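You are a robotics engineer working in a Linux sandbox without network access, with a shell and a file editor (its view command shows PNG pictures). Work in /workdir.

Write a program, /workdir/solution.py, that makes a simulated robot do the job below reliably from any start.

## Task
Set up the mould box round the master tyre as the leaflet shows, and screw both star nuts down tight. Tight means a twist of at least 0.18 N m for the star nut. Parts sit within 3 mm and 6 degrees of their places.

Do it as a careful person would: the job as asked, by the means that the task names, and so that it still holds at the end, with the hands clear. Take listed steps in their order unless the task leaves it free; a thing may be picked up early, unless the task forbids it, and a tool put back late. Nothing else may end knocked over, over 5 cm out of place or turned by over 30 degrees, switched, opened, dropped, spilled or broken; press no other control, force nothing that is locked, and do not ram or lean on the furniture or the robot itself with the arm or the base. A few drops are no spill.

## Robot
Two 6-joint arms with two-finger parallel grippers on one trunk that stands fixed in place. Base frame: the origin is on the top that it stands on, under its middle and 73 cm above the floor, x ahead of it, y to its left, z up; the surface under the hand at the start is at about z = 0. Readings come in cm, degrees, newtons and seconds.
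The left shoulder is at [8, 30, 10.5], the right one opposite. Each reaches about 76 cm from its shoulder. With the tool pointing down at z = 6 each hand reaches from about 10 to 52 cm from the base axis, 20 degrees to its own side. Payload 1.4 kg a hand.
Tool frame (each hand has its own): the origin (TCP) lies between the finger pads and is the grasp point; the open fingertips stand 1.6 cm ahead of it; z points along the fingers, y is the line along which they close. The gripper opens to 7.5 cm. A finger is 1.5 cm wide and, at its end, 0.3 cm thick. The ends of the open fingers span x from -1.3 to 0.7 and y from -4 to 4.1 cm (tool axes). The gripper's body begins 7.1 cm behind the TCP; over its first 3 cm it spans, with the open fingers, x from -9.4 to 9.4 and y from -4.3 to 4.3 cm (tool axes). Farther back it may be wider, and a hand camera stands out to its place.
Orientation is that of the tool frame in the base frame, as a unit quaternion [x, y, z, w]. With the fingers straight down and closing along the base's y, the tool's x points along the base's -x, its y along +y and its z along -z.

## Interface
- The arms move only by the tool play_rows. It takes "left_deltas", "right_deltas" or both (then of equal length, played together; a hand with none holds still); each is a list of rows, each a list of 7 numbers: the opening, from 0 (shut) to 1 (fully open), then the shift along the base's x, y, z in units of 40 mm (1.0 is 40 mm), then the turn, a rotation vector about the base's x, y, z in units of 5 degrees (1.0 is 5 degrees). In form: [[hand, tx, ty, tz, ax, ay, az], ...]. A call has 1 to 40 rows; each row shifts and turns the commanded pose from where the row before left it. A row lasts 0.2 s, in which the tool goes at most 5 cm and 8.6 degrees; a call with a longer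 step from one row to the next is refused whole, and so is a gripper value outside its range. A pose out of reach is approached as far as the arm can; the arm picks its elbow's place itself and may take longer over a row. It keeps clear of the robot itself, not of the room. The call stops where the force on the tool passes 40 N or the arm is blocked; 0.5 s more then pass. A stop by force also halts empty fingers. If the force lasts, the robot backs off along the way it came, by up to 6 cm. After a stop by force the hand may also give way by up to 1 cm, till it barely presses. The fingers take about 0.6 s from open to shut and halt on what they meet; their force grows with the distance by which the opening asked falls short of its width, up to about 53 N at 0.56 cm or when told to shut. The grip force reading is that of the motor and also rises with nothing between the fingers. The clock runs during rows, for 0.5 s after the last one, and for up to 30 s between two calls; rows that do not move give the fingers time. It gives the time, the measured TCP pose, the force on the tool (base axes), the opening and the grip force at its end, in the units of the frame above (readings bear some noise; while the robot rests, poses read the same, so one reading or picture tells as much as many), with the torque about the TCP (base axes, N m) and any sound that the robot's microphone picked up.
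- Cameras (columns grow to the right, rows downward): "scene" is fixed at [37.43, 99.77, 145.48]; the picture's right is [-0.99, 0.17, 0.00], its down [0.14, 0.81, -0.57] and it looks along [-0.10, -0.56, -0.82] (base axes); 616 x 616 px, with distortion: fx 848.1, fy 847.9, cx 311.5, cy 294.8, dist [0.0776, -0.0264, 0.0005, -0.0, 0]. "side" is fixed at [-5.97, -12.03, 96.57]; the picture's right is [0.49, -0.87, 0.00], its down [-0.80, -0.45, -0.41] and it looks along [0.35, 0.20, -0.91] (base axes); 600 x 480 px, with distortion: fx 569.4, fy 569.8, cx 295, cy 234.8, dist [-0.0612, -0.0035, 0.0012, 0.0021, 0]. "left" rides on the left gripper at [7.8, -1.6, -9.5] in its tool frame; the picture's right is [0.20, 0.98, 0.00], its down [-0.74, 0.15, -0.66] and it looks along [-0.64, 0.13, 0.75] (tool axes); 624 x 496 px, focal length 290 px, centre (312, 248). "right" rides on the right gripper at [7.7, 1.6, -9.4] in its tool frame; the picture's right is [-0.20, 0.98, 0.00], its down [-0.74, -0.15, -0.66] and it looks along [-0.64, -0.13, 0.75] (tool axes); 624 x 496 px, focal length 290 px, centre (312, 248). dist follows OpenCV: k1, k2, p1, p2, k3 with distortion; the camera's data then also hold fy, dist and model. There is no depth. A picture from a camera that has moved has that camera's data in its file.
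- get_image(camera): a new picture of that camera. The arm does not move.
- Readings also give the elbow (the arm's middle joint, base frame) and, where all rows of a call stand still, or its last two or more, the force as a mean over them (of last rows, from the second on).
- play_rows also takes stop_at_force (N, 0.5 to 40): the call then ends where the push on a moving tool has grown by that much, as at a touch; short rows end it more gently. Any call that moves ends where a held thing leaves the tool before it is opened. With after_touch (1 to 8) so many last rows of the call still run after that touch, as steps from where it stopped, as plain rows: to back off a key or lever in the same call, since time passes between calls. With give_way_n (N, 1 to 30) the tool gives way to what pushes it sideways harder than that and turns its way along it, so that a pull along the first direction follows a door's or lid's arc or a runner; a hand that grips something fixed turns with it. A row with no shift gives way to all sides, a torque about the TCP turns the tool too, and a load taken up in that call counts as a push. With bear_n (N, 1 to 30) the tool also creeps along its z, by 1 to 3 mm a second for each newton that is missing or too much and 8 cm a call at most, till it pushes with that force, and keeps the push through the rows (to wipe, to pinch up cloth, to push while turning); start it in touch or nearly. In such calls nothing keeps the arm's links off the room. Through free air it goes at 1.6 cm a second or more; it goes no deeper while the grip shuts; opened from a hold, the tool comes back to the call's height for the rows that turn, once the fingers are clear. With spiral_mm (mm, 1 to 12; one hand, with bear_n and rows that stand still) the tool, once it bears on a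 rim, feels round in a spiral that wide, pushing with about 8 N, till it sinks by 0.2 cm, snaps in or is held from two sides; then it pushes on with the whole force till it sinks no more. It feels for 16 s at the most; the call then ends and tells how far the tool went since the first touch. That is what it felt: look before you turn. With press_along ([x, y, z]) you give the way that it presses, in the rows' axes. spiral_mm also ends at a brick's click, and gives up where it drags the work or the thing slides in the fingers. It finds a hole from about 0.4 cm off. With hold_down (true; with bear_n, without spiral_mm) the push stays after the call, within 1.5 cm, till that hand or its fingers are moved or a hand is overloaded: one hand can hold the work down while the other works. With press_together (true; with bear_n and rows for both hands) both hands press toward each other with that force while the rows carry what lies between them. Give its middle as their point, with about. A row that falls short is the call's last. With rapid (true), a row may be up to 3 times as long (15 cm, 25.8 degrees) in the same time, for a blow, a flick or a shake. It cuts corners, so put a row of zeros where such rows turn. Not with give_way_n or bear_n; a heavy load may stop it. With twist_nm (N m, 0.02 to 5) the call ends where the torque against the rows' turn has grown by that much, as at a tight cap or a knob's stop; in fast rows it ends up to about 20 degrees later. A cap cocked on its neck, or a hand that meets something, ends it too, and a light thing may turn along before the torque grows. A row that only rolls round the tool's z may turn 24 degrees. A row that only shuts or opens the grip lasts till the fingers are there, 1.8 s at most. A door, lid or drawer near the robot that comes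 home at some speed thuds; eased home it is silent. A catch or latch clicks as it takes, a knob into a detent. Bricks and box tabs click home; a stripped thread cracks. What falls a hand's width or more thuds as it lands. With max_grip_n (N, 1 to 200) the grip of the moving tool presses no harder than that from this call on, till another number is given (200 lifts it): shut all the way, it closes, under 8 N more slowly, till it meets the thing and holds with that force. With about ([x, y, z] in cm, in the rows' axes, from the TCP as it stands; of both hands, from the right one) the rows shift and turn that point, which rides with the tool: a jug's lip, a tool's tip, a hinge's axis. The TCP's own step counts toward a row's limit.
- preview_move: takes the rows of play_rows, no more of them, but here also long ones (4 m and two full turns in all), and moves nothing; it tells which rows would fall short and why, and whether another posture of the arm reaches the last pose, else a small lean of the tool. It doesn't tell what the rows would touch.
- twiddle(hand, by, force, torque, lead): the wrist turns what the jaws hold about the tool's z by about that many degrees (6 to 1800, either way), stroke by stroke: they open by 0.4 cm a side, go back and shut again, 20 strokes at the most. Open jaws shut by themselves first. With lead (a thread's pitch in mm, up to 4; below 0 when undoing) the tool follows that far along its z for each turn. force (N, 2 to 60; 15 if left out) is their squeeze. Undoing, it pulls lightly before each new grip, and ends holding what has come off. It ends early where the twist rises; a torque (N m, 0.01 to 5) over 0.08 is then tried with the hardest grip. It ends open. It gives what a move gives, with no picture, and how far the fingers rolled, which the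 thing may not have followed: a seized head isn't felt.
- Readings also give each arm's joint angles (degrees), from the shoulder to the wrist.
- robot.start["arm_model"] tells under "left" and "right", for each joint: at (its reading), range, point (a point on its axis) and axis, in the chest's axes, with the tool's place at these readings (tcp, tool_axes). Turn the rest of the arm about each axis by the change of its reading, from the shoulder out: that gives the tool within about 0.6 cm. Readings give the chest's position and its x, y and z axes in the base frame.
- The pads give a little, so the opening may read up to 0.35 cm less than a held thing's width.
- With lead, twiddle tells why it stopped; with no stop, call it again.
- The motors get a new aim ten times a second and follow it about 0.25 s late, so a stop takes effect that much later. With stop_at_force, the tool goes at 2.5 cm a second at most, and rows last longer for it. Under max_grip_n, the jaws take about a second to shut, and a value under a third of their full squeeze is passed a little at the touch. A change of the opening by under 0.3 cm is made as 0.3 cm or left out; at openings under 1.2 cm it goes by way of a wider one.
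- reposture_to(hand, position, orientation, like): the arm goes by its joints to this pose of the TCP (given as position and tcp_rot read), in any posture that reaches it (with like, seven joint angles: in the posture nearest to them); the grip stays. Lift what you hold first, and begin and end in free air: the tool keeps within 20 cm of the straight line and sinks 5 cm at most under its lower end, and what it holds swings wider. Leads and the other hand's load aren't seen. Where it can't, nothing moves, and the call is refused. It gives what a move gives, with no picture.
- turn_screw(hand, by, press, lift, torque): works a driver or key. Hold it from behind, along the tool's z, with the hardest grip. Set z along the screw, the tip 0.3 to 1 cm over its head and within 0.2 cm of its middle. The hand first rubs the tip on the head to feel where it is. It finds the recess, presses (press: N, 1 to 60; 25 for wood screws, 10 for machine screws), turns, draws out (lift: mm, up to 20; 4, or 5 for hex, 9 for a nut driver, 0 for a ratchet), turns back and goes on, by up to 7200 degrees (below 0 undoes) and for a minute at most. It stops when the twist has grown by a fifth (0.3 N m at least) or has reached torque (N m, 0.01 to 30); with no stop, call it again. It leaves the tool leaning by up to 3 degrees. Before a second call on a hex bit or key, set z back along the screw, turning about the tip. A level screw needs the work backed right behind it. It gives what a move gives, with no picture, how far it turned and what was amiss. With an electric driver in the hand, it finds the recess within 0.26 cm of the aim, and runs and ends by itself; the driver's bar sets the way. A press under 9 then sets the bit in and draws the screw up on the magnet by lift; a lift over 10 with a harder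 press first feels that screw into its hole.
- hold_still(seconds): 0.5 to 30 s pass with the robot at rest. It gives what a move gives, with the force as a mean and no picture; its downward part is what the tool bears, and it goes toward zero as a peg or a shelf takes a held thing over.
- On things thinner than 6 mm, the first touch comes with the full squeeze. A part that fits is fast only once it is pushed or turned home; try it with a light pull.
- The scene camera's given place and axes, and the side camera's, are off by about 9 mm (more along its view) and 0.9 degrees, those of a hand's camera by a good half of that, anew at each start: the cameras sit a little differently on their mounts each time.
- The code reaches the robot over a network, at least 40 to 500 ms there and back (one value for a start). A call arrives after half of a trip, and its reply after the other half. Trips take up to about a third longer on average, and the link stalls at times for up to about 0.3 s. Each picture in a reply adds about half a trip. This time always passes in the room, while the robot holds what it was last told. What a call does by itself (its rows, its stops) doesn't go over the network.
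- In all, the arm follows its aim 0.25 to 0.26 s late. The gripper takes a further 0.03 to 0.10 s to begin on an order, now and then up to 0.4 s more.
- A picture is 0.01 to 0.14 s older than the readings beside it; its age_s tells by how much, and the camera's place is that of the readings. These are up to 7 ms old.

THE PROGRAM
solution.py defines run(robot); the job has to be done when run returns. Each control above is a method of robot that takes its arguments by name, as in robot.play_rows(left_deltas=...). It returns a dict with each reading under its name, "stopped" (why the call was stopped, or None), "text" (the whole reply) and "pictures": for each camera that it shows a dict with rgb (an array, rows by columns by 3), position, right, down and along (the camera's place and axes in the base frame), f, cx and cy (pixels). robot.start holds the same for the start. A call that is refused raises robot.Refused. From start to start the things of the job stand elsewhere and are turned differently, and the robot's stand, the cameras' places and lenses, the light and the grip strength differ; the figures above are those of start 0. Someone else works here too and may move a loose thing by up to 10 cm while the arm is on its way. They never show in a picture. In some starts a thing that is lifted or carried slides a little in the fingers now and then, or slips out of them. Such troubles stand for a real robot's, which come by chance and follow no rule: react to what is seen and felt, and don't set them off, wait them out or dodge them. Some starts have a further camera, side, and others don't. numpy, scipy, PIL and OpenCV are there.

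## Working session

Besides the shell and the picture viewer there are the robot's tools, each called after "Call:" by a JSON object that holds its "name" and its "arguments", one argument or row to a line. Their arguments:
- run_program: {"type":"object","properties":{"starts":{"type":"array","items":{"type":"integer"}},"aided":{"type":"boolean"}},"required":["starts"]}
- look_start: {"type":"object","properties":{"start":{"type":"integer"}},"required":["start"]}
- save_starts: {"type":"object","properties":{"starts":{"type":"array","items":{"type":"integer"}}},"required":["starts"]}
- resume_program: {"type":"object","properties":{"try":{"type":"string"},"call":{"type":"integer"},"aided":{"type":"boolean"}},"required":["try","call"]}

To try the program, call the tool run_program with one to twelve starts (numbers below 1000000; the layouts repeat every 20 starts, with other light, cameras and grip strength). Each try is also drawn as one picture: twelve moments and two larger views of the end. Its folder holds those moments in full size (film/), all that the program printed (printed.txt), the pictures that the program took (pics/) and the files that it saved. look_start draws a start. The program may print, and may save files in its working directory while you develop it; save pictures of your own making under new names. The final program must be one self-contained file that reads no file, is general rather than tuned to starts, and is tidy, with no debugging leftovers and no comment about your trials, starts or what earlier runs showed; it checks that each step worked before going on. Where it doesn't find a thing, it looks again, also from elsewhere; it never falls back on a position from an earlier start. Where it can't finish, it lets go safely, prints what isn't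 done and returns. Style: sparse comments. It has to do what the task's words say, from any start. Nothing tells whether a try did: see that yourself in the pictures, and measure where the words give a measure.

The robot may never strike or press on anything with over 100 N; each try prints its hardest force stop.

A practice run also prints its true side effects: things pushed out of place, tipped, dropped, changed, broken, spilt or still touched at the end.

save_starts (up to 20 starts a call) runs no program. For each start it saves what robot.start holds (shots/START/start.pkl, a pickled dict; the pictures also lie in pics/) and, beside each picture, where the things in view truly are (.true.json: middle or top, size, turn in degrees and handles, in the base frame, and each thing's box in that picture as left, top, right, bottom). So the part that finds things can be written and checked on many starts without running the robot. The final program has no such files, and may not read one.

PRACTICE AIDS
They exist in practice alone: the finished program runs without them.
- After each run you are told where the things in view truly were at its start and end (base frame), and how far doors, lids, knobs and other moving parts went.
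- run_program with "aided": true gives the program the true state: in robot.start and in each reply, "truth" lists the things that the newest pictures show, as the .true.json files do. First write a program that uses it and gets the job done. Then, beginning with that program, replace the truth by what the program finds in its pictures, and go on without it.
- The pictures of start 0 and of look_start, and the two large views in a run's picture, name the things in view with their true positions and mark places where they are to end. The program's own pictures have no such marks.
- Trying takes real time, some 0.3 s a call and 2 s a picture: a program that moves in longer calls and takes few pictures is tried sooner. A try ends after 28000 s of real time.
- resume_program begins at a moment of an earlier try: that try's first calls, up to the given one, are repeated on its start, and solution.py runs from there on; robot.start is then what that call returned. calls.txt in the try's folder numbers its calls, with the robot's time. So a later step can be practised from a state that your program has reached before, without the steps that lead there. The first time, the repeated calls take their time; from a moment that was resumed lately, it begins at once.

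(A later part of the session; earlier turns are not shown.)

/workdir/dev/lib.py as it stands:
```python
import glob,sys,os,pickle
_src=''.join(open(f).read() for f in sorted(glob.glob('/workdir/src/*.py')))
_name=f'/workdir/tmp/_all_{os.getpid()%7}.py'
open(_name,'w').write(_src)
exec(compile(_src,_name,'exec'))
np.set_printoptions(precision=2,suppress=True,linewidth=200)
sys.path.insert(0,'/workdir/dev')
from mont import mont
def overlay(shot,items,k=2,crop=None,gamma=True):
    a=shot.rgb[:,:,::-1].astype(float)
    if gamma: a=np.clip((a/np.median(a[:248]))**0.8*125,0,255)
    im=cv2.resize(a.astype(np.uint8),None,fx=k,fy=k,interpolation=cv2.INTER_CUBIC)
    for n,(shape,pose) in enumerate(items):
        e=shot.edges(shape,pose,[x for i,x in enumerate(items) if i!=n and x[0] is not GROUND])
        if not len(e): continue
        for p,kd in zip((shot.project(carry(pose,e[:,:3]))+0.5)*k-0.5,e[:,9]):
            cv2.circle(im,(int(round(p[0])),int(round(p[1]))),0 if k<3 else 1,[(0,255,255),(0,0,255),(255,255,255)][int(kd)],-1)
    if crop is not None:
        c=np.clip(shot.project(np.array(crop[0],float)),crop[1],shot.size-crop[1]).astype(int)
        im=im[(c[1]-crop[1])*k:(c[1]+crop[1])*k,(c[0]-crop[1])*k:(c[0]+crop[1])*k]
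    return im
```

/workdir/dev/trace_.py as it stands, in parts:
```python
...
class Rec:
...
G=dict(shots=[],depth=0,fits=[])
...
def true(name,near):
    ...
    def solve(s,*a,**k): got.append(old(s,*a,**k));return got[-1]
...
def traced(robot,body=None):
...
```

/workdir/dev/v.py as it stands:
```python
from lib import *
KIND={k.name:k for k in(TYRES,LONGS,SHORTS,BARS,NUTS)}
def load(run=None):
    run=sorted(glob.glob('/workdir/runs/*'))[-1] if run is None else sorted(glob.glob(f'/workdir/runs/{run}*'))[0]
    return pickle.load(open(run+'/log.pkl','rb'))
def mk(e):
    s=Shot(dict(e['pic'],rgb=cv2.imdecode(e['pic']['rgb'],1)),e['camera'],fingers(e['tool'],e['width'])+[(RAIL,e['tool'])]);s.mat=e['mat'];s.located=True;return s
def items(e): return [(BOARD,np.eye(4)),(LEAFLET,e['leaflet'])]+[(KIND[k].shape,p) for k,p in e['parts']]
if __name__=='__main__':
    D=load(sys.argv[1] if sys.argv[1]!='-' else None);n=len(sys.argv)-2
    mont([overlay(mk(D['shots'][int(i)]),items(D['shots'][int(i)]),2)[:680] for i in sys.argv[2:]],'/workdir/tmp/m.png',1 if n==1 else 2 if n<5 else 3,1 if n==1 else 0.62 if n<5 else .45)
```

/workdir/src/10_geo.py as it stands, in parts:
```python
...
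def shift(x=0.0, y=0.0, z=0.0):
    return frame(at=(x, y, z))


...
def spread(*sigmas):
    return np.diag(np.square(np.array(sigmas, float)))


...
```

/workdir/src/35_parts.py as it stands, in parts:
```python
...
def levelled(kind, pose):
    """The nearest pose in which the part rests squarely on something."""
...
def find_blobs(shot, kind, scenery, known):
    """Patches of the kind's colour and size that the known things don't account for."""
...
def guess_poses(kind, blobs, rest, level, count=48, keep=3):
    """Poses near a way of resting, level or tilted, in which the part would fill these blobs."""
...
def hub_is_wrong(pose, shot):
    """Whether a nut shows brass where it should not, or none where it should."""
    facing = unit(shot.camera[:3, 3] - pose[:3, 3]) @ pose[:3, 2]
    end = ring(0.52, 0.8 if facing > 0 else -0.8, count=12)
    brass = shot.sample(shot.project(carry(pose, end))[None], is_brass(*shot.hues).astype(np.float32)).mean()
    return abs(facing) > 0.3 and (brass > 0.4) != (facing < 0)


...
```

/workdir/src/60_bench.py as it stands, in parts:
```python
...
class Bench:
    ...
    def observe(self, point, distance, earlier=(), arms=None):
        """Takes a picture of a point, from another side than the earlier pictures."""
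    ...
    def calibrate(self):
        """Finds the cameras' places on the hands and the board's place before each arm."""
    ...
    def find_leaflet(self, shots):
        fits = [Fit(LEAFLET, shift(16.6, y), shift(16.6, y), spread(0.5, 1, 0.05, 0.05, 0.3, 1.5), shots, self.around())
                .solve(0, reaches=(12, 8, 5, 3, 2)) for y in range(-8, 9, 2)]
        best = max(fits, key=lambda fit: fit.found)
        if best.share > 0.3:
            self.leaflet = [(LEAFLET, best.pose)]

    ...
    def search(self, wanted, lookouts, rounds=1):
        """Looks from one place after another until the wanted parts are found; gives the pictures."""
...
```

```bash
cd /workdir; grep -v "^step" runs/025_start7/log.txt | tail -42 | grep "stroke\|nut sh" | cut -c1-110 | sed 's/tilt0.0//; s/  */ /g' | head -34; python - <<'E'
import pickle
for r in('025_start7','025_start13','024_start44','024_start22','024_start9'):
  D=pickle.load(open(f'/workdir/runs/{r}/log.pkl','rb'));print(r)
  for s in D['shots'][-11:]:
    print('  ',s['n'],[(t['name'][-3:],t['centre'][1],t['foot_top_z'],t['yaw'],t['tilt']) for t in s['truth'] if 'nut' in t['name'] or 'bar' in t['name']]) if r in('025_start7',) or s is D['shots'][-1] else 0
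E
```

```text
stroke B 1251 [0.08, 0.23, 0.06]
 555 950s nut sh0.67 n78 (0.01 -7.17 8.53) yaw-50 TRUE (0.00 -7.20 8.50) yaw-20 tilt0
stroke B 1430 [0.21, 0.18, 0.15]
 561 967s nut sh0.69 n77 (-0.02 -7.17 8.48) yaw132 TRUE (-0.10 -7.20 8.50) yaw161 tilt0
stroke B 1611 [0.01, 0.24, 0.1]
 567 984s nut sh0.68 n77 (-0.02 -7.18 8.43) yaw-50 TRUE (-0.10 -7.20 8.40) yaw-19 tilt0
stroke B 1790 [0.04, 0.31, 0.05]
 574 1001s nut sh0.72 n83 (-0.01 -7.18 8.37) yaw132 TRUE (-0.10 -7.20 8.40) yaw161 tilt0
stroke B 1970 [-0.27, -0.15, 0.05]
 582 1020s nut sh0.68 n79 (-0.03 -7.18 8.32) yaw-49 TRUE (-0.10 -7.20 8.30) yaw-19 tilt0
stroke B 2149 [0.11, 0.38, 0.12]
 627 1076s nut sh0.73 n90 (-0.02 -7.17 8.28) yaw131 TRUE (-0.10 -7.20 8.30) yaw162 tilt0
stroke B 2257 [0.26, -0.07, 0.75]
 675 1136s plan_strokes: left lean0 360..140 
 677 1142s nut sh0.74 n84 (0.02 7.23 8.60) yaw63 TRUE (0.00 7.20 8.60) yaw94 tilt0
 683 1148s nut sh0.69 n85 (0.02 7.23 8.60) yaw64 TRUE (0.00 7.20 8.60) yaw94 tilt0
stroke A 1161 [-0.32, -0.21, 0.31]
 691 1163s nut sh0.68 n88 (0.04 7.20 8.56) yaw-97 TRUE (0.00 7.20 8.60) yaw-67 tilt0
stroke A 1341 [0.24, 0.23, 0.46]
 699 1181s nut sh0.69 n85 (0.19 7.29 8.50) yaw84 TRUE (0.20 7.20 8.50) yaw114 tilt0
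stroke A 1523 [-0.28, -0.08, 0.18]
 705 1198s nut sh0.79 n97 (0.27 7.37 8.46) yaw-97 TRUE (0.30 7.30 8.50) yaw-67 tilt0
stroke A 1704 [-0.28, 0.0, 0.23]
 712 1216s nut sh0.78 n97 (0.26 7.36 8.40) yaw83 TRUE (0.20 7.30 8.40) yaw113 tilt0
stroke A 1884 [-0.27, 0.0, 0.36]
 719 1234s nut sh0.71 n81 (0.22 7.30 8.36) yaw-95 TRUE (0.20 7.30 8.40) yaw-66 tilt0
stroke A 2066 [-0.2, -0.19, 0.37]
 726 1253s nut sh0.66 n85 (0.25 7.40 8.30) yaw84 TRUE (0.30 7.30 8.30) yaw115 tilt0
stroke A 2176 [0.0, 0.06, 0.74]
 769 1308s plan_strokes: left lean10 340..130 
 771 1314s nut sh0.69 n77 (-0.17 -7.08 8.25) yaw23 TRUE (-0.10 -7.10 8.30) yaw53 tilt0
 776 1320s nut sh0.81 n85 (-0.10 -7.07 8.25) yaw24 TRUE (-0.10 -7.10 8.30) yaw53 tilt0
stroke B 2364 [-0.02, -0.01, 0.0]
025_start7
   627 [('bar', 15.3, [6.6, 9.6], -90.0, 1), ('nut', 8.1, [7.5, 9.1], 162.0, 0), ('nut', 22.5, [7.8, 9.4], 94.0, 0)]
   677 [('bar', 15.3, [6.6, 9.6], -90.0, 1), ('nut', 8.1, [7.4, 9.1], 54.0, 1), ('nut', 22.5, [7.8, 9.4], 94.0, 0)]
   683 [('bar', 15.3, [6.6, 9.6], -90.0, 1), ('nut', 8.1, [7.4, 9.1], 54.0, 1), ('nut', 22.5, [7.8, 9.4], 94.0, 0)]
   691 [('bar', 15.3, [6.6, 9.5], -90.0, 1), ('nut', 8.1, [7.4, 9.1], 54.0, 1), ('nut', 22.5, [7.8, 9.4], -67.0, 0)]
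   699 [('bar', 15.3, [6.6, 9.5], -91.0, 1), ('nut', 8.1, [7.4, 9.1], 53.0, 1), ('nut', 22.5, [7.7, 9.3], 114.0, 0)]
   705 [('bar', 15.4, [6.6, 9.4], -91.0, 1), ('nut', 8.2, [7.4, 9.1], 53.0, 1), ('nut', 22.6, [7.7, 9.3], -67.0, 0)]
   712 [('bar', 15.4, [6.7, 9.4], -91.0, 1), ('nut', 8.2, [7.5, 9.1], 53.0, 1), ('nut', 22.6, [7.6, 9.2], 113.0, 0)]
   719 [('bar', 15.4, [6.7, 9.3], -91.0, 0), ('nut', 8.2, [7.5, 9.1], 53.0, 0), ('nut', 22.6, [7.6, 9.2], -66.0, 0)]
   726 [('bar', 15.5, [6.7, 9.3], -91.0, 0), ('nut', 8.2, [7.5, 9.1], 53.0, 0), ('nut', 22.6, [7.5, 9.1], 115.0, 0)]
   771 [('bar', 15.5, [6.7, 9.2], -92.0, 0), ('nut', 8.2, [7.5, 9.1], 53.0, 0), ('nut', 22.6, [7.5, 9.1], 10.0, 0)]
   776 [('bar', 15.5, [6.7, 9.2], -92.0, 0), ('nut', 8.2, [7.5, 9.1], 53.0, 0), ('nut', 22.6, [7.5, 9.1], 10.0, 0)]
025_start13
   932 [('bar', 5.7, [6.7, 9.2], 84.0, 0), ('nut', -1.5, [7.5, 9.1], -76.0, 0), ('nut', 12.8, [7.5, 9.1], 118.0, 0)]
024_start44
   913 [('bar', 5.3, [6.7, 9.2], 90.0, 0), ('nut', -1.9, [7.5, 9.1], 164.0, 0), ('nut', 12.5, [7.5, 9.1], 118.0, 0)]
024_start22
   727 [('bar', 15.5, [6.5, 10.1], -90.0, 4), ('nut', 8.2, [8.2, 10.0], 158.0, 4), ('nut', 22.6, [7.4, 9.0], -122.0, 0)]
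024_start9
   672 [('bar', 5.1, [6.4, 10.6], 89.0, 6), ('nut', 12.2, [8.6, 10.5], 31.0, 6), ('nut', -2.0, [7.4, 9.0], 176.0, 0)]
```

```bash
cd /workdir/dev; cat > n2.py <<'E'
from v import *
import re,time
def cases(kind='nut'):
    out=[]
    for f in sorted(glob.glob('/workdir/runs/*/log.txt')):
        ls=[l for l in open(f) if f'fit_blobs: {kind}' in l and 'TRUE (' in l]
        if not ls or not os.path.exists(f[:-3]+'pkl'): continue
        D=pickle.load(open(f[:-3]+'pkl','rb'))
        for l in ls:
            a,b=map(int,re.search(r'#(\d+),(\d+)',l).groups());m=re.search(r'TRUE \((.*?)\) yaw(\S+) tilt(\d+)',l)
            if 'leaflet' in D['shots'][a]: out.append((f.split('/')[-2],a,b,np.array(m[1].split(),float),int(m[3]),D['shots'][a],D['shots'][b]))
    return out
if __name__=='__main__':
    C=cases();pickle.dump(C,open('/workdir/tmp/nuts.pkl','wb'));print(len(C),sorted({c[0][4:] for c in C}))
E
python n2.py
cat > n3.py <<'E'
from v import *
C=pickle.load(open('/workdir/tmp/nuts.pkl','rb'))
def blobs(c,kind=NUTS):
    r=[]
    for e in c[5:7]:
        s=mk(e);known=[(KIND[k].shape,p) for k,p in e['parts']]
        b=find_blobs(s,kind,[(LEAFLET,e['leaflet']),(SUPPLIES,STILL)],known)
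        r.append(min(b,key=lambda b:np.linalg.norm(b.where-c[3])))
    return r,[(BOARD,STILL)]+known
def ps(p): return str(p[:3,3])+' tilt%.0f'%np.degrees(np.arccos(np.clip(p[2,2],-1,1)))
if __name__=='__main__':
  for c in C:
    if (c[0],c[2]) in(('025_start11',11),('025_start6',15)):
        b,things=blobs(c);print(c[:5],[(x.where,x.weight) for x in b])
        shots=[x.shot for x in b[::-1]]
        for level in(True,False):
          for rest in NUTS.rests:
            for pose in guess_poses(NUTS,b,rest,level):
                pose=levelled(NUTS,pose) if level else pose
                f=Fit(NUT,pose,shift(*pose[:3,3]),spread(*((.25,.25,.1,.5,.5,12) if level else (.3,.3,.3,7,7,12))),shots,things).solve(300)
                print(level,ps(pose),'->',ps(f.pose),'%.2f %d'%(f.share,f.found),hub_is_wrong(f.pose,shots[0]))
E
python n3.py
```

```text
36 ['start0', 'start1', 'start10', 'start11', 'start12', 'start13', 'start2', 'start22', 'start24', 'start4', 'start44', 'start5', 'start6', 'start7', 'start8', 'start9']
('025_start11', 9, 11, array([  8.3, -36.9,   1.7]), 0) [(array([  8.25, -37.12,   1.6 ]), array([1.  , 1.  , 1.  , 1.  , 1.  , 1.  , 1.  , 1.  , 1.  , 0.4 , 0.4 , 0.4 , 0.03, 1.  , 1.  , 1.  ])), (array([  8.48, -36.63,   1.6 ]), array([0.4, 0.4, 0.4, 0.4, 1. , 1. , 1. , 1. , 1. , 1. , 1. , 1. , 1. , 1. , 0.4, 0.4]))]
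True [  8.27 -36.69   1.7 ] tilt0 -> [  8.26 -36.85   1.68] tilt0 0.32 83 False
True [  8.27 -36.69   2.57] tilt180 -> [  8.24 -36.76   2.5 ] tilt180 0.29 65 True
True [  8.38 -36.71   2.12] tilt90 -> [  8.27 -36.97   2.12] tilt90 0.38 69 False
True [  8.   -36.79   2.12] tilt90 -> [  7.92 -37.17   2.18] tilt90 0.31 79 True
True [  8.15 -36.59   2.12] tilt90 -> [  8.13 -36.72   1.97] tilt90 0.30 75 False
False [  8.27 -36.61   1.96] tilt52 -> [  8.35 -36.76   1.76] tilt47 0.38 77 False
False [  8.36 -36.81   1.85] tilt45 -> [  8.43 -37.01   1.83] tilt47 0.57 98 False
False [  8.21 -36.69   1.81] tilt13 -> [  8.35 -36.86   1.65] tilt6 0.76 173 False
False [  8.09 -36.86   2.17] tilt129 -> [  8.22 -36.96   2.23] tilt138 0.39 89 True
False [  8.05 -36.65   2.21] tilt136 -> [  8.05 -36.97   2.18] tilt134 0.55 110 True
False [  8.26 -36.81   2.27] tilt167 -> [  8.36 -36.94   2.15] tilt177 0.82 159 True
False [  8.27 -36.61   1.96] tilt52 -> [  8.39 -36.82   1.77] tilt50 0.52 88 False
False [  8.09 -36.87   2.17] tilt129 -> [  8.22 -36.96   2.23] tilt138 0.38 88 True
False [  8.08 -36.86   2.19] tilt128 -> [  8.17 -36.92   2.05] tilt132 0.58 112 True
('025_start6', 13, 15, array([ 11.2, -39.7,   1.2]), 90) [(array([ 10.56, -40.19,   1.6 ]), array([1., 1., 1., 1., 1., 1., 1., 1., 1., 1., 1., 1., 1., 1., 1., 1.])), (array([ 10.96, -40.09,   1.6 ]), array([1., 1., 1., 1., 1., 1., 1., 1., 1., 1., 1., 1., 1., 1., 1., 1.]))]
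True [ 11.79 -39.96   0.8 ] tilt0 -> [ 11.94 -39.37   0.81] tilt0 0.37 93 False
True [ 12.01 -39.94   0.8 ] tilt180 -> [ 11.92 -40.     0.79] tilt180 0.27 100 True
True [ 11.5  -39.81   1.22] tilt90 -> [ 11.42 -39.85   1.29] tilt90 0.50 95 False
True [ 11.48 -40.19   1.22] tilt90 -> [ 11.33 -40.34   1.34] tilt90 0.51 98 False
True [ 11.84 -40.05   1.22] tilt90 -> [ 11.62 -40.2    1.14] tilt90 0.36 86 False
False [ 11.47 -39.8    1.05] tilt92 -> [ 11.18 -39.79   1.5 ] tilt91 0.56 94 False
False [ 11.43 -40.19   1.03] tilt88 -> [ 10.94 -40.27   1.35] tilt88 0.68 119 False
False [ 11.34 -39.88   1.1 ] tilt80 -> [ 11.05 -39.8    1.49] tilt90 0.62 110 False
False [ 11.48 -39.79   1.05] tilt92 -> [ 11.18 -39.79   1.51] tilt91 0.60 97 False
False [ 11.34 -40.2    1.12] tilt87 -> [ 10.91 -40.29   1.38] tilt89 0.71 118 False
False [ 11.47 -40.14   1.19] tilt113 -> [ 11.2  -40.35   1.56] tilt91 0.55 93 False
False [ 11.48 -39.8    1.06] tilt92 -> [ 11.19 -39.81   1.49] tilt90 0.58 98 False
False [ 11.4  -40.13   1.08] tilt81 -> [ 11.16 -40.3    1.48] tilt89 0.59 103 False
False [ 11.43 -40.18   1.07] tilt97 -> [ 11.16 -40.34   1.48] tilt91 0.55 94 False
```

```bash
cd /workdir; cat > dev/exp2.py <<'E'
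from trace_ import *
def body(robot):
    j=Job(robot);j.calibrate();true('nut',np.zeros(3))
    seen={}
    def note():
        true('nut',np.zeros(3))
        for t in robot.truth:
            for k in('nut','tyre','bar'):
                if k in t['name']:
                    p=np.array(t['centre'])-G['c']
                    if all(np.linalg.norm(p-q)>1.5 for q,_ in seen.setdefault(k,[])): seen[k].append((p,t['tilt']))
    note();far=[]
    for x,y in LOOKOUTS[:2]+LOOKOUTS[4:6]:
        s=j.observe((x,y,MAT_TOP),16,far);far+=[s] if s else [];note()
    j.find_leaflet([s for s in far if s.located])
    sets=[]
    for p,tilt in seen['nut']:
        sh=[]
        for _ in range(4):
            s=j.observe((p[0],p[1],1.6),6.6,sh)
            if s: sh.append(s)
        sets.append((p,tilt,[s.no for s in far],[s.no for s in sh]))
    pickle.dump(sets,open('sets.pkl','wb'))
E
cat > solution.py <<'E'
import sys; sys.path.insert(0,'/workdir/dev')
from exp2 import *
def run(robot): traced(robot,body)
E
pkill -f mem.txt
```

```text
(no output)
```

Call:
{"name": "run_program", "arguments": {
  "starts": [6,26,17,37,14,34,19,11,31,15],
  "aided": true
}}

```text
start 6: the program ran to its end; ended at 83 s after 44 calls; force stops 0; side effects: none; picture: runs/026_start6/film.png
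truly, at the start (base frame, cm): master tyre middle [23.0, 18.6, 1.8], turned 74.0 degrees; long mould wall middle [38.7, 37.3, 3.3], turned -90.0 degrees; short mould wall middle [38.7, -15.2, 3.3], turned -90.0 degrees; long mould wall middle [45.2, 37.3, 3.3], turned -90.0 degrees; short mould wall middle [45.2, -15.2, 3.3], turned -90.0 degrees; pouring bar middle [31.8, -2.5, 2.8], turned 171.0 degrees; star nut middle [47.4, -24.4, 1.2], turned 175.0 degrees; star nut middle [24.8, -24.4, 0.8], turned 41.0 degrees; mould base plate middle [36.2, 15.3, 4.9], turned -90.0 degrees; mould project board middle [36.2, 15.3, 1.4], turned -90.0 degrees; mould leaflet middle [62.8, 15.6, 13.3], turned -89.0 degrees; teal resin bottle middle [64.7, -37.2, 6.3], turned -118.0 degrees; yellow resin bottle middle [67.7, -27.7, 6.3], turned -98.0 degrees; silicone tub middle [64.7, 64.3, 5.0], turned -76.0 degrees
truly, at the end (base frame, cm): master tyre middle [23.0, 18.6, 1.8], turned 74.0 degrees; long mould wall middle [38.7, 37.3, 3.3], turned -90.0 degrees; short mould wall middle [38.7, -15.2, 3.3], turned -90.0 degrees; long mould wall middle [45.2, 37.3, 3.3], turned -90.0 degrees; short mould wall middle [45.2, -15.2, 3.3], turned -90.0 degrees; pouring bar middle [31.8, -2.5, 2.8], turned 171.0 degrees; star nut middle [47.4, -24.4, 1.2], turned 175.0 degrees; star nut middle [24.8, -24.4, 0.8], turned 41.0 degrees; mould base plate middle [36.2, 15.3, 4.9], turned -90.0 degrees; mould project board middle [36.2, 15.3, 1.4], turned -90.0 degrees; teal resin bottle middle [64.7, -37.2, 6.3], turned -118.0 degrees

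start 26: the program ran to its end; ended at 85 s after 44 calls; force stops 0; side effects: none; picture: runs/026_start26/film.png
truly, at the start (base frame, cm): master tyre middle [23.0, 18.6, 1.8], turned 74.0 degrees; long mould wall middle [38.7, 37.3, 3.3], turned -90.0 degrees; short mould wall middle [38.7, -15.2, 3.3], turned -90.0 degrees; long mould wall middle [45.2, 37.3, 3.3], turned -90.0 degrees; short mould wall middle [45.2, -15.2, 3.3], turned -90.0 degrees; pouring bar middle [31.8, -2.5, 2.8], turned 171.0 degrees; star nut middle [47.4, -24.4, 1.2], turned 175.0 degrees; star nut middle [24.8, -24.4, 0.8], turned 41.0 degrees; mould base plate middle [36.2, 15.3, 4.9], turned -90.0 degrees; mould project board middle [36.2, 15.3, 1.4], turned -90.0 degrees; mould leaflet middle [62.8, 15.6, 13.3], turned -89.0 degrees; teal resin bottle middle [64.7, -37.2, 6.3], turned -118.0 degrees; yellow resin bottle middle [67.7, -27.7, 6.3], turned -98.0 degrees; silicone tub middle [64.7, 64.3, 5.0], turned -76.0 degrees
truly, at the end (base frame, cm): master tyre middle [23.0, 18.6, 1.8], turned 74.0 degrees; long mould wall middle [38.7, 37.3, 3.3], turned -90.0 degrees; short mould wall middle [38.7, -15.2, 3.3], turned -90.0 degrees; long mould wall middle [45.2, 37.3, 3.3], turned -90.0 degrees; short mould wall middle [45.2, -15.2, 3.3], turned -90.0 degrees; pouring bar middle [31.8, -2.5, 2.8], turned 171.0 degrees; star nut middle [47.4, -24.4, 1.2], turned 175.0 degrees; star nut middle [24.8, -24.4, 0.8], turned 41.0 degrees; mould base plate middle [36.2, 15.3, 4.9], turned -90.0 degrees; mould project board middle [36.2, 15.3, 1.4], turned -90.0 degrees; teal resin bottle middle [64.7, -37.2, 6.3], turned -118.0 degrees; yellow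 resin bottle middle [67.7, -27.7, 6.3], turned -98.0 degrees

start 17: the program ran to its end; ended at 88 s after 44 calls; force stops 0; side effects: none; picture: runs/026_start17/film.png
truly, at the start (base frame, cm): master tyre middle [27.2, 21.6, 1.8], turned -134.0 degrees; long mould wall middle [33.7, 27.3, 3.3], turned -90.0 degrees; short mould wall middle [33.7, -25.2, 3.3], turned -90.0 degrees; long mould wall middle [40.2, 27.3, 3.3], turned -90.0 degrees; short mould wall middle [40.2, -25.2, 3.3], turned -90.0 degrees; pouring bar middle [29.1, -12.0, 2.9], turned 172.0 degrees; star nut middle [51.5, -18.7, 0.8], turned -3.0 degrees; star nut middle [21.0, -24.2, 1.7], turned -109.0 degrees; yellow resin bottle middle [62.7, -37.7, 6.3], turned -98.0 degrees; teal resin bottle middle [59.7, -47.2, 6.3], turned -118.0 degrees; mould project board middle [31.2, 5.3, 1.4], turned -90.0 degrees; mould base plate middle [31.2, 5.3, 4.9], turned -90.0 degrees; mould leaflet middle [57.4, 6.7, 13.3], turned -89.0 degrees; silicone tub middle [59.7, 54.3, 5.0], turned -76.0 degrees
truly, at the end (base frame, cm): master tyre middle [27.2, 21.6, 1.8], turned -134.0 degrees; long mould wall middle [33.7, 27.3, 3.3], turned -90.0 degrees; short mould wall middle [33.7, -25.2, 3.3], turned -90.0 degrees; long mould wall middle [40.2, 27.3, 3.3], turned -90.0 degrees; short mould wall middle [40.2, -25.2, 3.3], turned -90.0 degrees; pouring bar middle [29.1, -12.0, 2.9], turned 172.0 degrees; star nut middle [51.5, -18.7, 0.8], turned -3.0 degrees; star nut middle [21.0, -24.2, 1.7], turned -109.0 degrees; mould base plate middle [31.2, 5.3, 4.9], turned -90.0 degrees; mould project board middle [31.2, 5.3, 1.4], turned -90.0 degrees

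start 37: the program ran to its end; ended at 86 s after 44 calls; force stops 0; side effects: none; picture: runs/026_start37/film.png
truly, at the start (base frame, cm): master tyre middle [27.2, 21.6, 1.8], turned -134.0 degrees; long mould wall middle [33.7, 27.3, 3.3], turned -90.0 degrees; short mould wall middle [33.7, -25.2, 3.3], turned -90.0 degrees; long mould wall middle [40.2, 27.3, 3.3], turned -90.0 degrees; short mould wall middle [40.2, -25.2, 3.3], turned -90.0 degrees; pouring bar middle [29.1, -12.0, 2.9], turned 172.0 degrees; star nut middle [51.5, -18.7, 0.8], turned -3.0 degrees; star nut middle [21.0, -24.2, 1.7], turned -109.0 degrees; yellow resin bottle middle [62.7, -37.7, 6.3], turned -98.0 degrees; teal resin bottle middle [59.7, -47.2, 6.3], turned -118.0 degrees; mould project board middle [31.2, 5.3, 1.4], turned -90.0 degrees; mould base plate middle [31.2, 5.3, 4.9], turned -90.0 degrees; mould leaflet middle [57.4, 6.7, 13.3], turned -89.0 degrees; silicone tub middle [59.7, 54.3, 5.0], turned -76.0 degrees
truly, at the end (base frame, cm): master tyre middle [27.2, 21.6, 1.8], turned -134.0 degrees; long mould wall middle [33.7, 27.3, 3.3], turned -90.0 degrees; short mould wall middle [33.7, -25.2, 3.3], turned -90.0 degrees; long mould wall middle [40.2, 27.3, 3.3], turned -90.0 degrees; short mould wall middle [40.2, -25.2, 3.3], turned -90.0 degrees; pouring bar middle [29.1, -12.0, 2.9], turned 172.0 degrees; star nut middle [51.5, -18.7, 0.8], turned -3.0 degrees; star nut middle [21.0, -24.2, 1.7], turned -109.0 degrees; mould base plate middle [31.2, 5.3, 4.9], turned -90.0 degrees; mould project board middle [31.2, 5.3, 1.4], turned -90.0 degrees

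start 14: the program ran to its end; ended at 85 s after 44 calls; force stops 0; side effects: none; picture: runs/026_start14/film.png
truly, at the start (base frame, cm): master tyre middle [47.3, 36.9, 1.8], turned 89.0 degrees; long mould wall middle [38.7, 27.3, 3.3], turned -90.0 degrees; short mould wall middle [38.7, -25.2, 3.3], turned -90.0 degrees; long mould wall middle [45.2, 27.3, 3.3], turned -90.0 degrees; short mould wall middle [45.2, -25.2, 3.3], turned -90.0 degrees; pouring bar middle [41.2, -13.2, 3.1], turned 0.0 degrees; star nut middle [24.5, -28.9, 1.7], turned 127.0 degrees; star nut middle [53.1, -25.2, 1.0], turned 78.0 degrees; mould base plate middle [36.2, 5.3, 4.9], turned -90.0 degrees; mould project board middle [36.2, 5.3, 1.4], turned -90.0 degrees; yellow resin bottle middle [67.7, -37.7, 6.3], turned -98.0 degrees; teal resin bottle middle [64.7, -47.2, 6.3], turned -118.0 degrees; mould leaflet middle [62.8, 5.7, 13.3], turned -89.0 degrees; silicone tub middle [64.7, 54.3, 5.0], turned -76.0 degrees
truly, at the end (base frame, cm): master tyre middle [47.3, 36.9, 1.8], turned 89.0 degrees; long mould wall middle [38.7, 27.3, 3.3], turned -90.0 degrees; short mould wall middle [38.7, -25.2, 3.3], turned -90.0 degrees; long mould wall middle [45.2, 27.3, 3.3], turned -90.0 degrees; short mould wall middle [45.2, -25.2, 3.3], turned -90.0 degrees; pouring bar middle [41.2, -13.2, 3.1], turned 0.0 degrees; star nut middle [24.5, -28.9, 1.7], turned 127.0 degrees; star nut middle [53.1, -25.2, 1.0], turned 78.0 degrees; yellow resin bottle middle [67.7, -37.7, 6.3], turned -98.0 degrees; teal resin bottle middle [64.7, -47.2, 6.3], turned -118.0 degrees; mould leaflet middle [62.8, 5.7, 13.3], turned -89.0 degrees; mould base plate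 middle [36.2, 5.3, 4.9], turned -90.0 degrees; mould project board middle [36.2, 5.3, 1.4], turned -90.0 degrees

start 34: the program ran to its end; ended at 80 s after 44 calls; force stops 0; side effects: none; picture: runs/026_start34/film.png
truly, at the start (base frame, cm): master tyre middle [47.3, 36.9, 1.8], turned 89.0 degrees; long mould wall middle [38.7, 27.3, 3.3], turned -90.0 degrees; short mould wall middle [38.7, -25.2, 3.3], turned -90.0 degrees; long mould wall middle [45.2, 27.3, 3.3], turned -90.0 degrees; short mould wall middle [45.2, -25.2, 3.3], turned -90.0 degrees; pouring bar middle [41.2, -13.2, 3.1], turned 0.0 degrees; star nut middle [24.5, -28.9, 1.7], turned 127.0 degrees; star nut middle [53.1, -25.2, 1.0], turned 78.0 degrees; mould base plate middle [36.2, 5.3, 4.9], turned -90.0 degrees; mould project board middle [36.2, 5.3, 1.4], turned -90.0 degrees; yellow resin bottle middle [67.7, -37.7, 6.3], turned -98.0 degrees; teal resin bottle middle [64.7, -47.2, 6.3], turned -118.0 degrees; mould leaflet middle [62.8, 5.7, 13.3], turned -89.0 degrees; silicone tub middle [64.7, 54.3, 5.0], turned -76.0 degrees
truly, at the end (base frame, cm): master tyre middle [47.3, 36.9, 1.8], turned 89.0 degrees; long mould wall middle [38.7, 27.3, 3.3], turned -90.0 degrees; short mould wall middle [38.7, -25.2, 3.3], turned -90.0 degrees; long mould wall middle [45.2, 27.3, 3.3], turned -90.0 degrees; short mould wall middle [45.2, -25.2, 3.3], turned -90.0 degrees; pouring bar middle [41.2, -13.2, 3.1], turned 0.0 degrees; star nut middle [24.5, -28.9, 1.7], turned 127.0 degrees; star nut middle [53.1, -25.2, 1.0], turned 78.0 degrees; yellow resin bottle middle [67.7, -37.7, 6.3], turned -98.0 degrees; teal resin bottle middle [64.7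, -47.2, 6.3], turned -118.0 degrees; mould leaflet middle [62.8, 5.7, 13.3], turned -89.0 degrees; mould base plate middle [36.2, 5.3, 4.9], turned -90.0 degrees; mould project board middle [36.2, 5.3, 1.4], turned -90.0 degrees

start 19: the program ran to its end; ended at 88 s after 44 calls; force stops 0; side effects: none; picture: runs/026_start19/film.png
truly, at the start (base frame, cm): master tyre middle [22.1, 21.2, 1.8], turned -102.0 degrees; long mould wall middle [38.7, 27.3, 3.3], turned -90.0 degrees; short mould wall middle [38.7, -25.2, 3.3], turned -90.0 degrees; long mould wall middle [45.2, 27.3, 3.3], turned -90.0 degrees; short mould wall middle [45.2, -25.2, 3.3], turned -90.0 degrees; pouring bar middle [35.4, -7.5, 2.2], turned 1.0 degrees; star nut middle [39.3, -32.4, 1.7], turned 65.0 degrees; star nut middle [53.1, -25.5, 1.0], turned -73.0 degrees; mould base plate middle [36.2, 5.3, 4.9], turned -90.0 degrees; mould project board middle [36.2, 5.3, 1.4], turned -90.0 degrees; yellow resin bottle middle [67.7, -37.7, 6.3], turned -98.0 degrees; teal resin bottle middle [64.7, -47.2, 6.3], turned -118.0 degrees; mould leaflet middle [62.7, 5.1, 13.3], turned -91.0 degrees; silicone tub middle [64.7, 54.3, 5.0], turned -76.0 degrees
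truly, at the end (base frame, cm): master tyre middle [22.1, 21.2, 1.8], turned -102.0 degrees; long mould wall middle [38.7, 27.3, 3.3], turned -90.0 degrees; short mould wall middle [38.7, -25.2, 3.3], turned -90.0 degrees; long mould wall middle [45.2, 27.3, 3.3], turned -90.0 degrees; short mould wall middle [45.2, -25.2, 3.3], turned -90.0 degrees; pouring bar middle [35.4, -7.5, 2.2], turned 1.0 degrees; star nut middle [39.3, -32.4, 1.7], turned 65.0 degrees; star nut middle [53.1, -25.5, 1.0], turned -73.0 degrees; yellow resin bottle middle [67.7, -37.7, 6.3], turned -98.0 degrees; teal resin bottle middle [64.7, -47.2, 6.3], turned -118.0 degrees; mould leaflet middle [62.7, 5.1, 13.3], turned -91.0 degrees; mould base plate middle [36.2, 5.3, 4.9], turned -90.0 degrees; mould project board middle [36.2, 5.3, 1.4], turned -90.0 degrees

start 11: the program ran to its end; ended at 69 s after 44 calls; force stops 0; side effects: none; picture: runs/026_start11/film.png
truly, at the start (base frame, cm): master tyre middle [26.2, 27.9, 1.8], turned -143.0 degrees; long mould wall middle [38.7, 27.3, 3.3], turned -90.0 degrees; short mould wall middle [38.7, -25.2, 3.3], turned -90.0 degrees; long mould wall middle [45.2, 27.3, 3.3], turned -90.0 degrees; short mould wall middle [45.2, -25.2, 3.3], turned -90.0 degrees; pouring bar middle [38.7, -8.4, 2.6], turned -9.0 degrees; star nut middle [49.6, -23.8, 1.7], turned 65.0 degrees; star nut middle [44.5, -31.6, 1.7], turned 102.0 degrees; mould base plate middle [36.2, 5.3, 4.9], turned -90.0 degrees; mould project board middle [36.2, 5.3, 1.4], turned -90.0 degrees; yellow resin bottle middle [67.7, -37.7, 6.3], turned -98.0 degrees; teal resin bottle middle [64.7, -47.2, 6.3], turned -118.0 degrees; mould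 leaflet middle [62.3, 6.9, 13.3], turned -90.0 degrees; silicone tub middle [64.7, 54.3, 5.0], turned -76.0 degrees
truly, at the end (base frame, cm): master tyre middle [26.2, 27.9, 1.8], turned -143.0 degrees; long mould wall middle [38.7, 27.3, 3.3], turned -90.0 degrees; short mould wall middle [38.7, -25.2, 3.3], turned -90.0 degrees; long mould wall middle [45.2, 27.3, 3.3], turned -90.0 degrees; short mould wall middle [45.2, -25.2, 3.3], turned -90.0 degrees; pouring bar middle [38.7, -8.4, 2.6], turned -9.0 degrees; star nut middle [49.6, -23.8, 1.7], turned 65.0 degrees; star nut middle [44.5, -31.6, 1.7], turned 102.0 degrees; yellow resin bottle middle [67.7, -37.7, 6.3], turned -98.0 degrees; teal resin bottle middle [64.7, -47.2, 6.3], turned -118.0 degrees; mould base plate middle [36.2, 5.3, 4.9], turned -90.0 degrees; mould project board middle [36.2, 5.3, 1.4], turned -90.0 degrees; mould leaflet middle [62.3, 6.9, 13.3], turned -90.0 degrees

start 31: the program ran to its end; ended at 93 s after 44 calls; force stops 0; side effects: none; picture: runs/026_start31/film.png
truly, at the start (base frame, cm): master tyre middle [26.2, 27.9, 1.8], turned -143.0 degrees; long mould wall middle [38.7, 27.3, 3.3], turned -90.0 degrees; short mould wall middle [38.7, -25.2, 3.3], turned -90.0 degrees; long mould wall middle [45.2, 27.3, 3.3], turned -90.0 degrees; short mould wall middle [45.2, -25.2, 3.3], turned -90.0 degrees; pouring bar middle [38.7, -8.4, 2.6], turned -9.0 degrees; star nut middle [49.6, -23.8, 1.7], turned 65.0 degrees; star nut middle [44.5, -31.6, 1.7], turned 102.0 degrees; mould base plate middle [36.2, 5.3, 4.9], turned -90.0 degrees; mould project board middle [36.2, 5.3, 1.4], turned -90.0 degrees; yellow resin bottle middle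 [67.7, -37.7, 6.3], turned -98.0 degrees; teal resin bottle middle [64.7, -47.2, 6.3], turned -118.0 degrees; mould leaflet middle [62.3, 6.9, 13.3], turned -90.0 degrees; silicone tub middle [64.7, 54.3, 5.0], turned -76.0 degrees
truly, at the end (base frame, cm): master tyre middle [26.2, 27.9, 1.8], turned -143.0 degrees; long mould wall middle [38.7, 27.3, 3.3], turned -90.0 degrees; short mould wall middle [38.7, -25.2, 3.3], turned -90.0 degrees; long mould wall middle [45.2, 27.3, 3.3], turned -90.0 degrees; short mould wall middle [45.2, -25.2, 3.3], turned -90.0 degrees; pouring bar middle [38.7, -8.4, 2.6], turned -9.0 degrees; star nut middle [49.6, -23.8, 1.7], turned 65.0 degrees; star nut middle [44.5, -31.6, 1.7], turned 102.0 degrees; yellow resin bottle middle [67.7, -37.7, 6.3], turned -98.0 degrees; teal resin bottle middle [64.7, -47.2, 6.3], turned -118.0 degrees; mould base plate middle [36.2, 5.3, 4.9], turned -90.0 degrees; mould project board middle [36.2, 5.3, 1.4], turned -90.0 degrees

start 15: the program ran to its end; ended at 73 s after 44 calls; force stops 0; side effects: none; picture: runs/026_start15/film.png
truly, at the start (base frame, cm): master tyre middle [25.0, 29.3, 1.8], turned -86.0 degrees; long mould wall middle [38.7, 37.3, 3.3], turned -90.0 degrees; short mould wall middle [38.7, -15.2, 3.3], turned -90.0 degrees; long mould wall middle [45.2, 37.3, 3.3], turned -90.0 degrees; short mould wall middle [45.2, -15.2, 3.3], turned -90.0 degrees; pouring bar middle [29.7, -6.4, 2.7], turned -179.0 degrees; star nut middle [29.5, -21.0, 1.7], turned -71.0 degrees; star nut middle [30.2, 2.7, 1.7], turned -165.0 degrees; mould base plate middle [36.2, 15.3, 4.9], turned -90.0 degrees; mould project board middle [36.2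, 15.3, 1.4], turned -90.0 degrees; mould leaflet middle [62.2, 15.3, 13.3], turned -90.0 degrees; teal resin bottle middle [64.7, -37.2, 6.3], turned -118.0 degrees; yellow resin bottle middle [67.7, -27.7, 6.3], turned -98.0 degrees; silicone tub middle [64.7, 64.3, 5.0], turned -76.0 degrees
truly, at the end (base frame, cm): master tyre middle [25.0, 29.3, 1.8], turned -86.0 degrees; long mould wall middle [38.7, 37.3, 3.3], turned -90.0 degrees; short mould wall middle [38.7, -15.2, 3.3], turned -90.0 degrees; long mould wall middle [45.2, 37.3, 3.3], turned -90.0 degrees; short mould wall middle [45.2, -15.2, 3.3], turned -90.0 degrees; pouring bar middle [29.7, -6.4, 2.7], turned -179.0 degrees; star nut middle [29.5, -21.0, 1.7], turned -71.0 degrees; star nut middle [30.2, 2.7, 1.7], turned -165.0 degrees; mould base plate middle [36.2, 15.3, 4.9], turned -90.0 degrees; mould project board middle [36.2, 15.3, 1.4], turned -90.0 degrees; mould leaflet middle [62.2, 15.3, 13.3], turned -90.0 degrees
```

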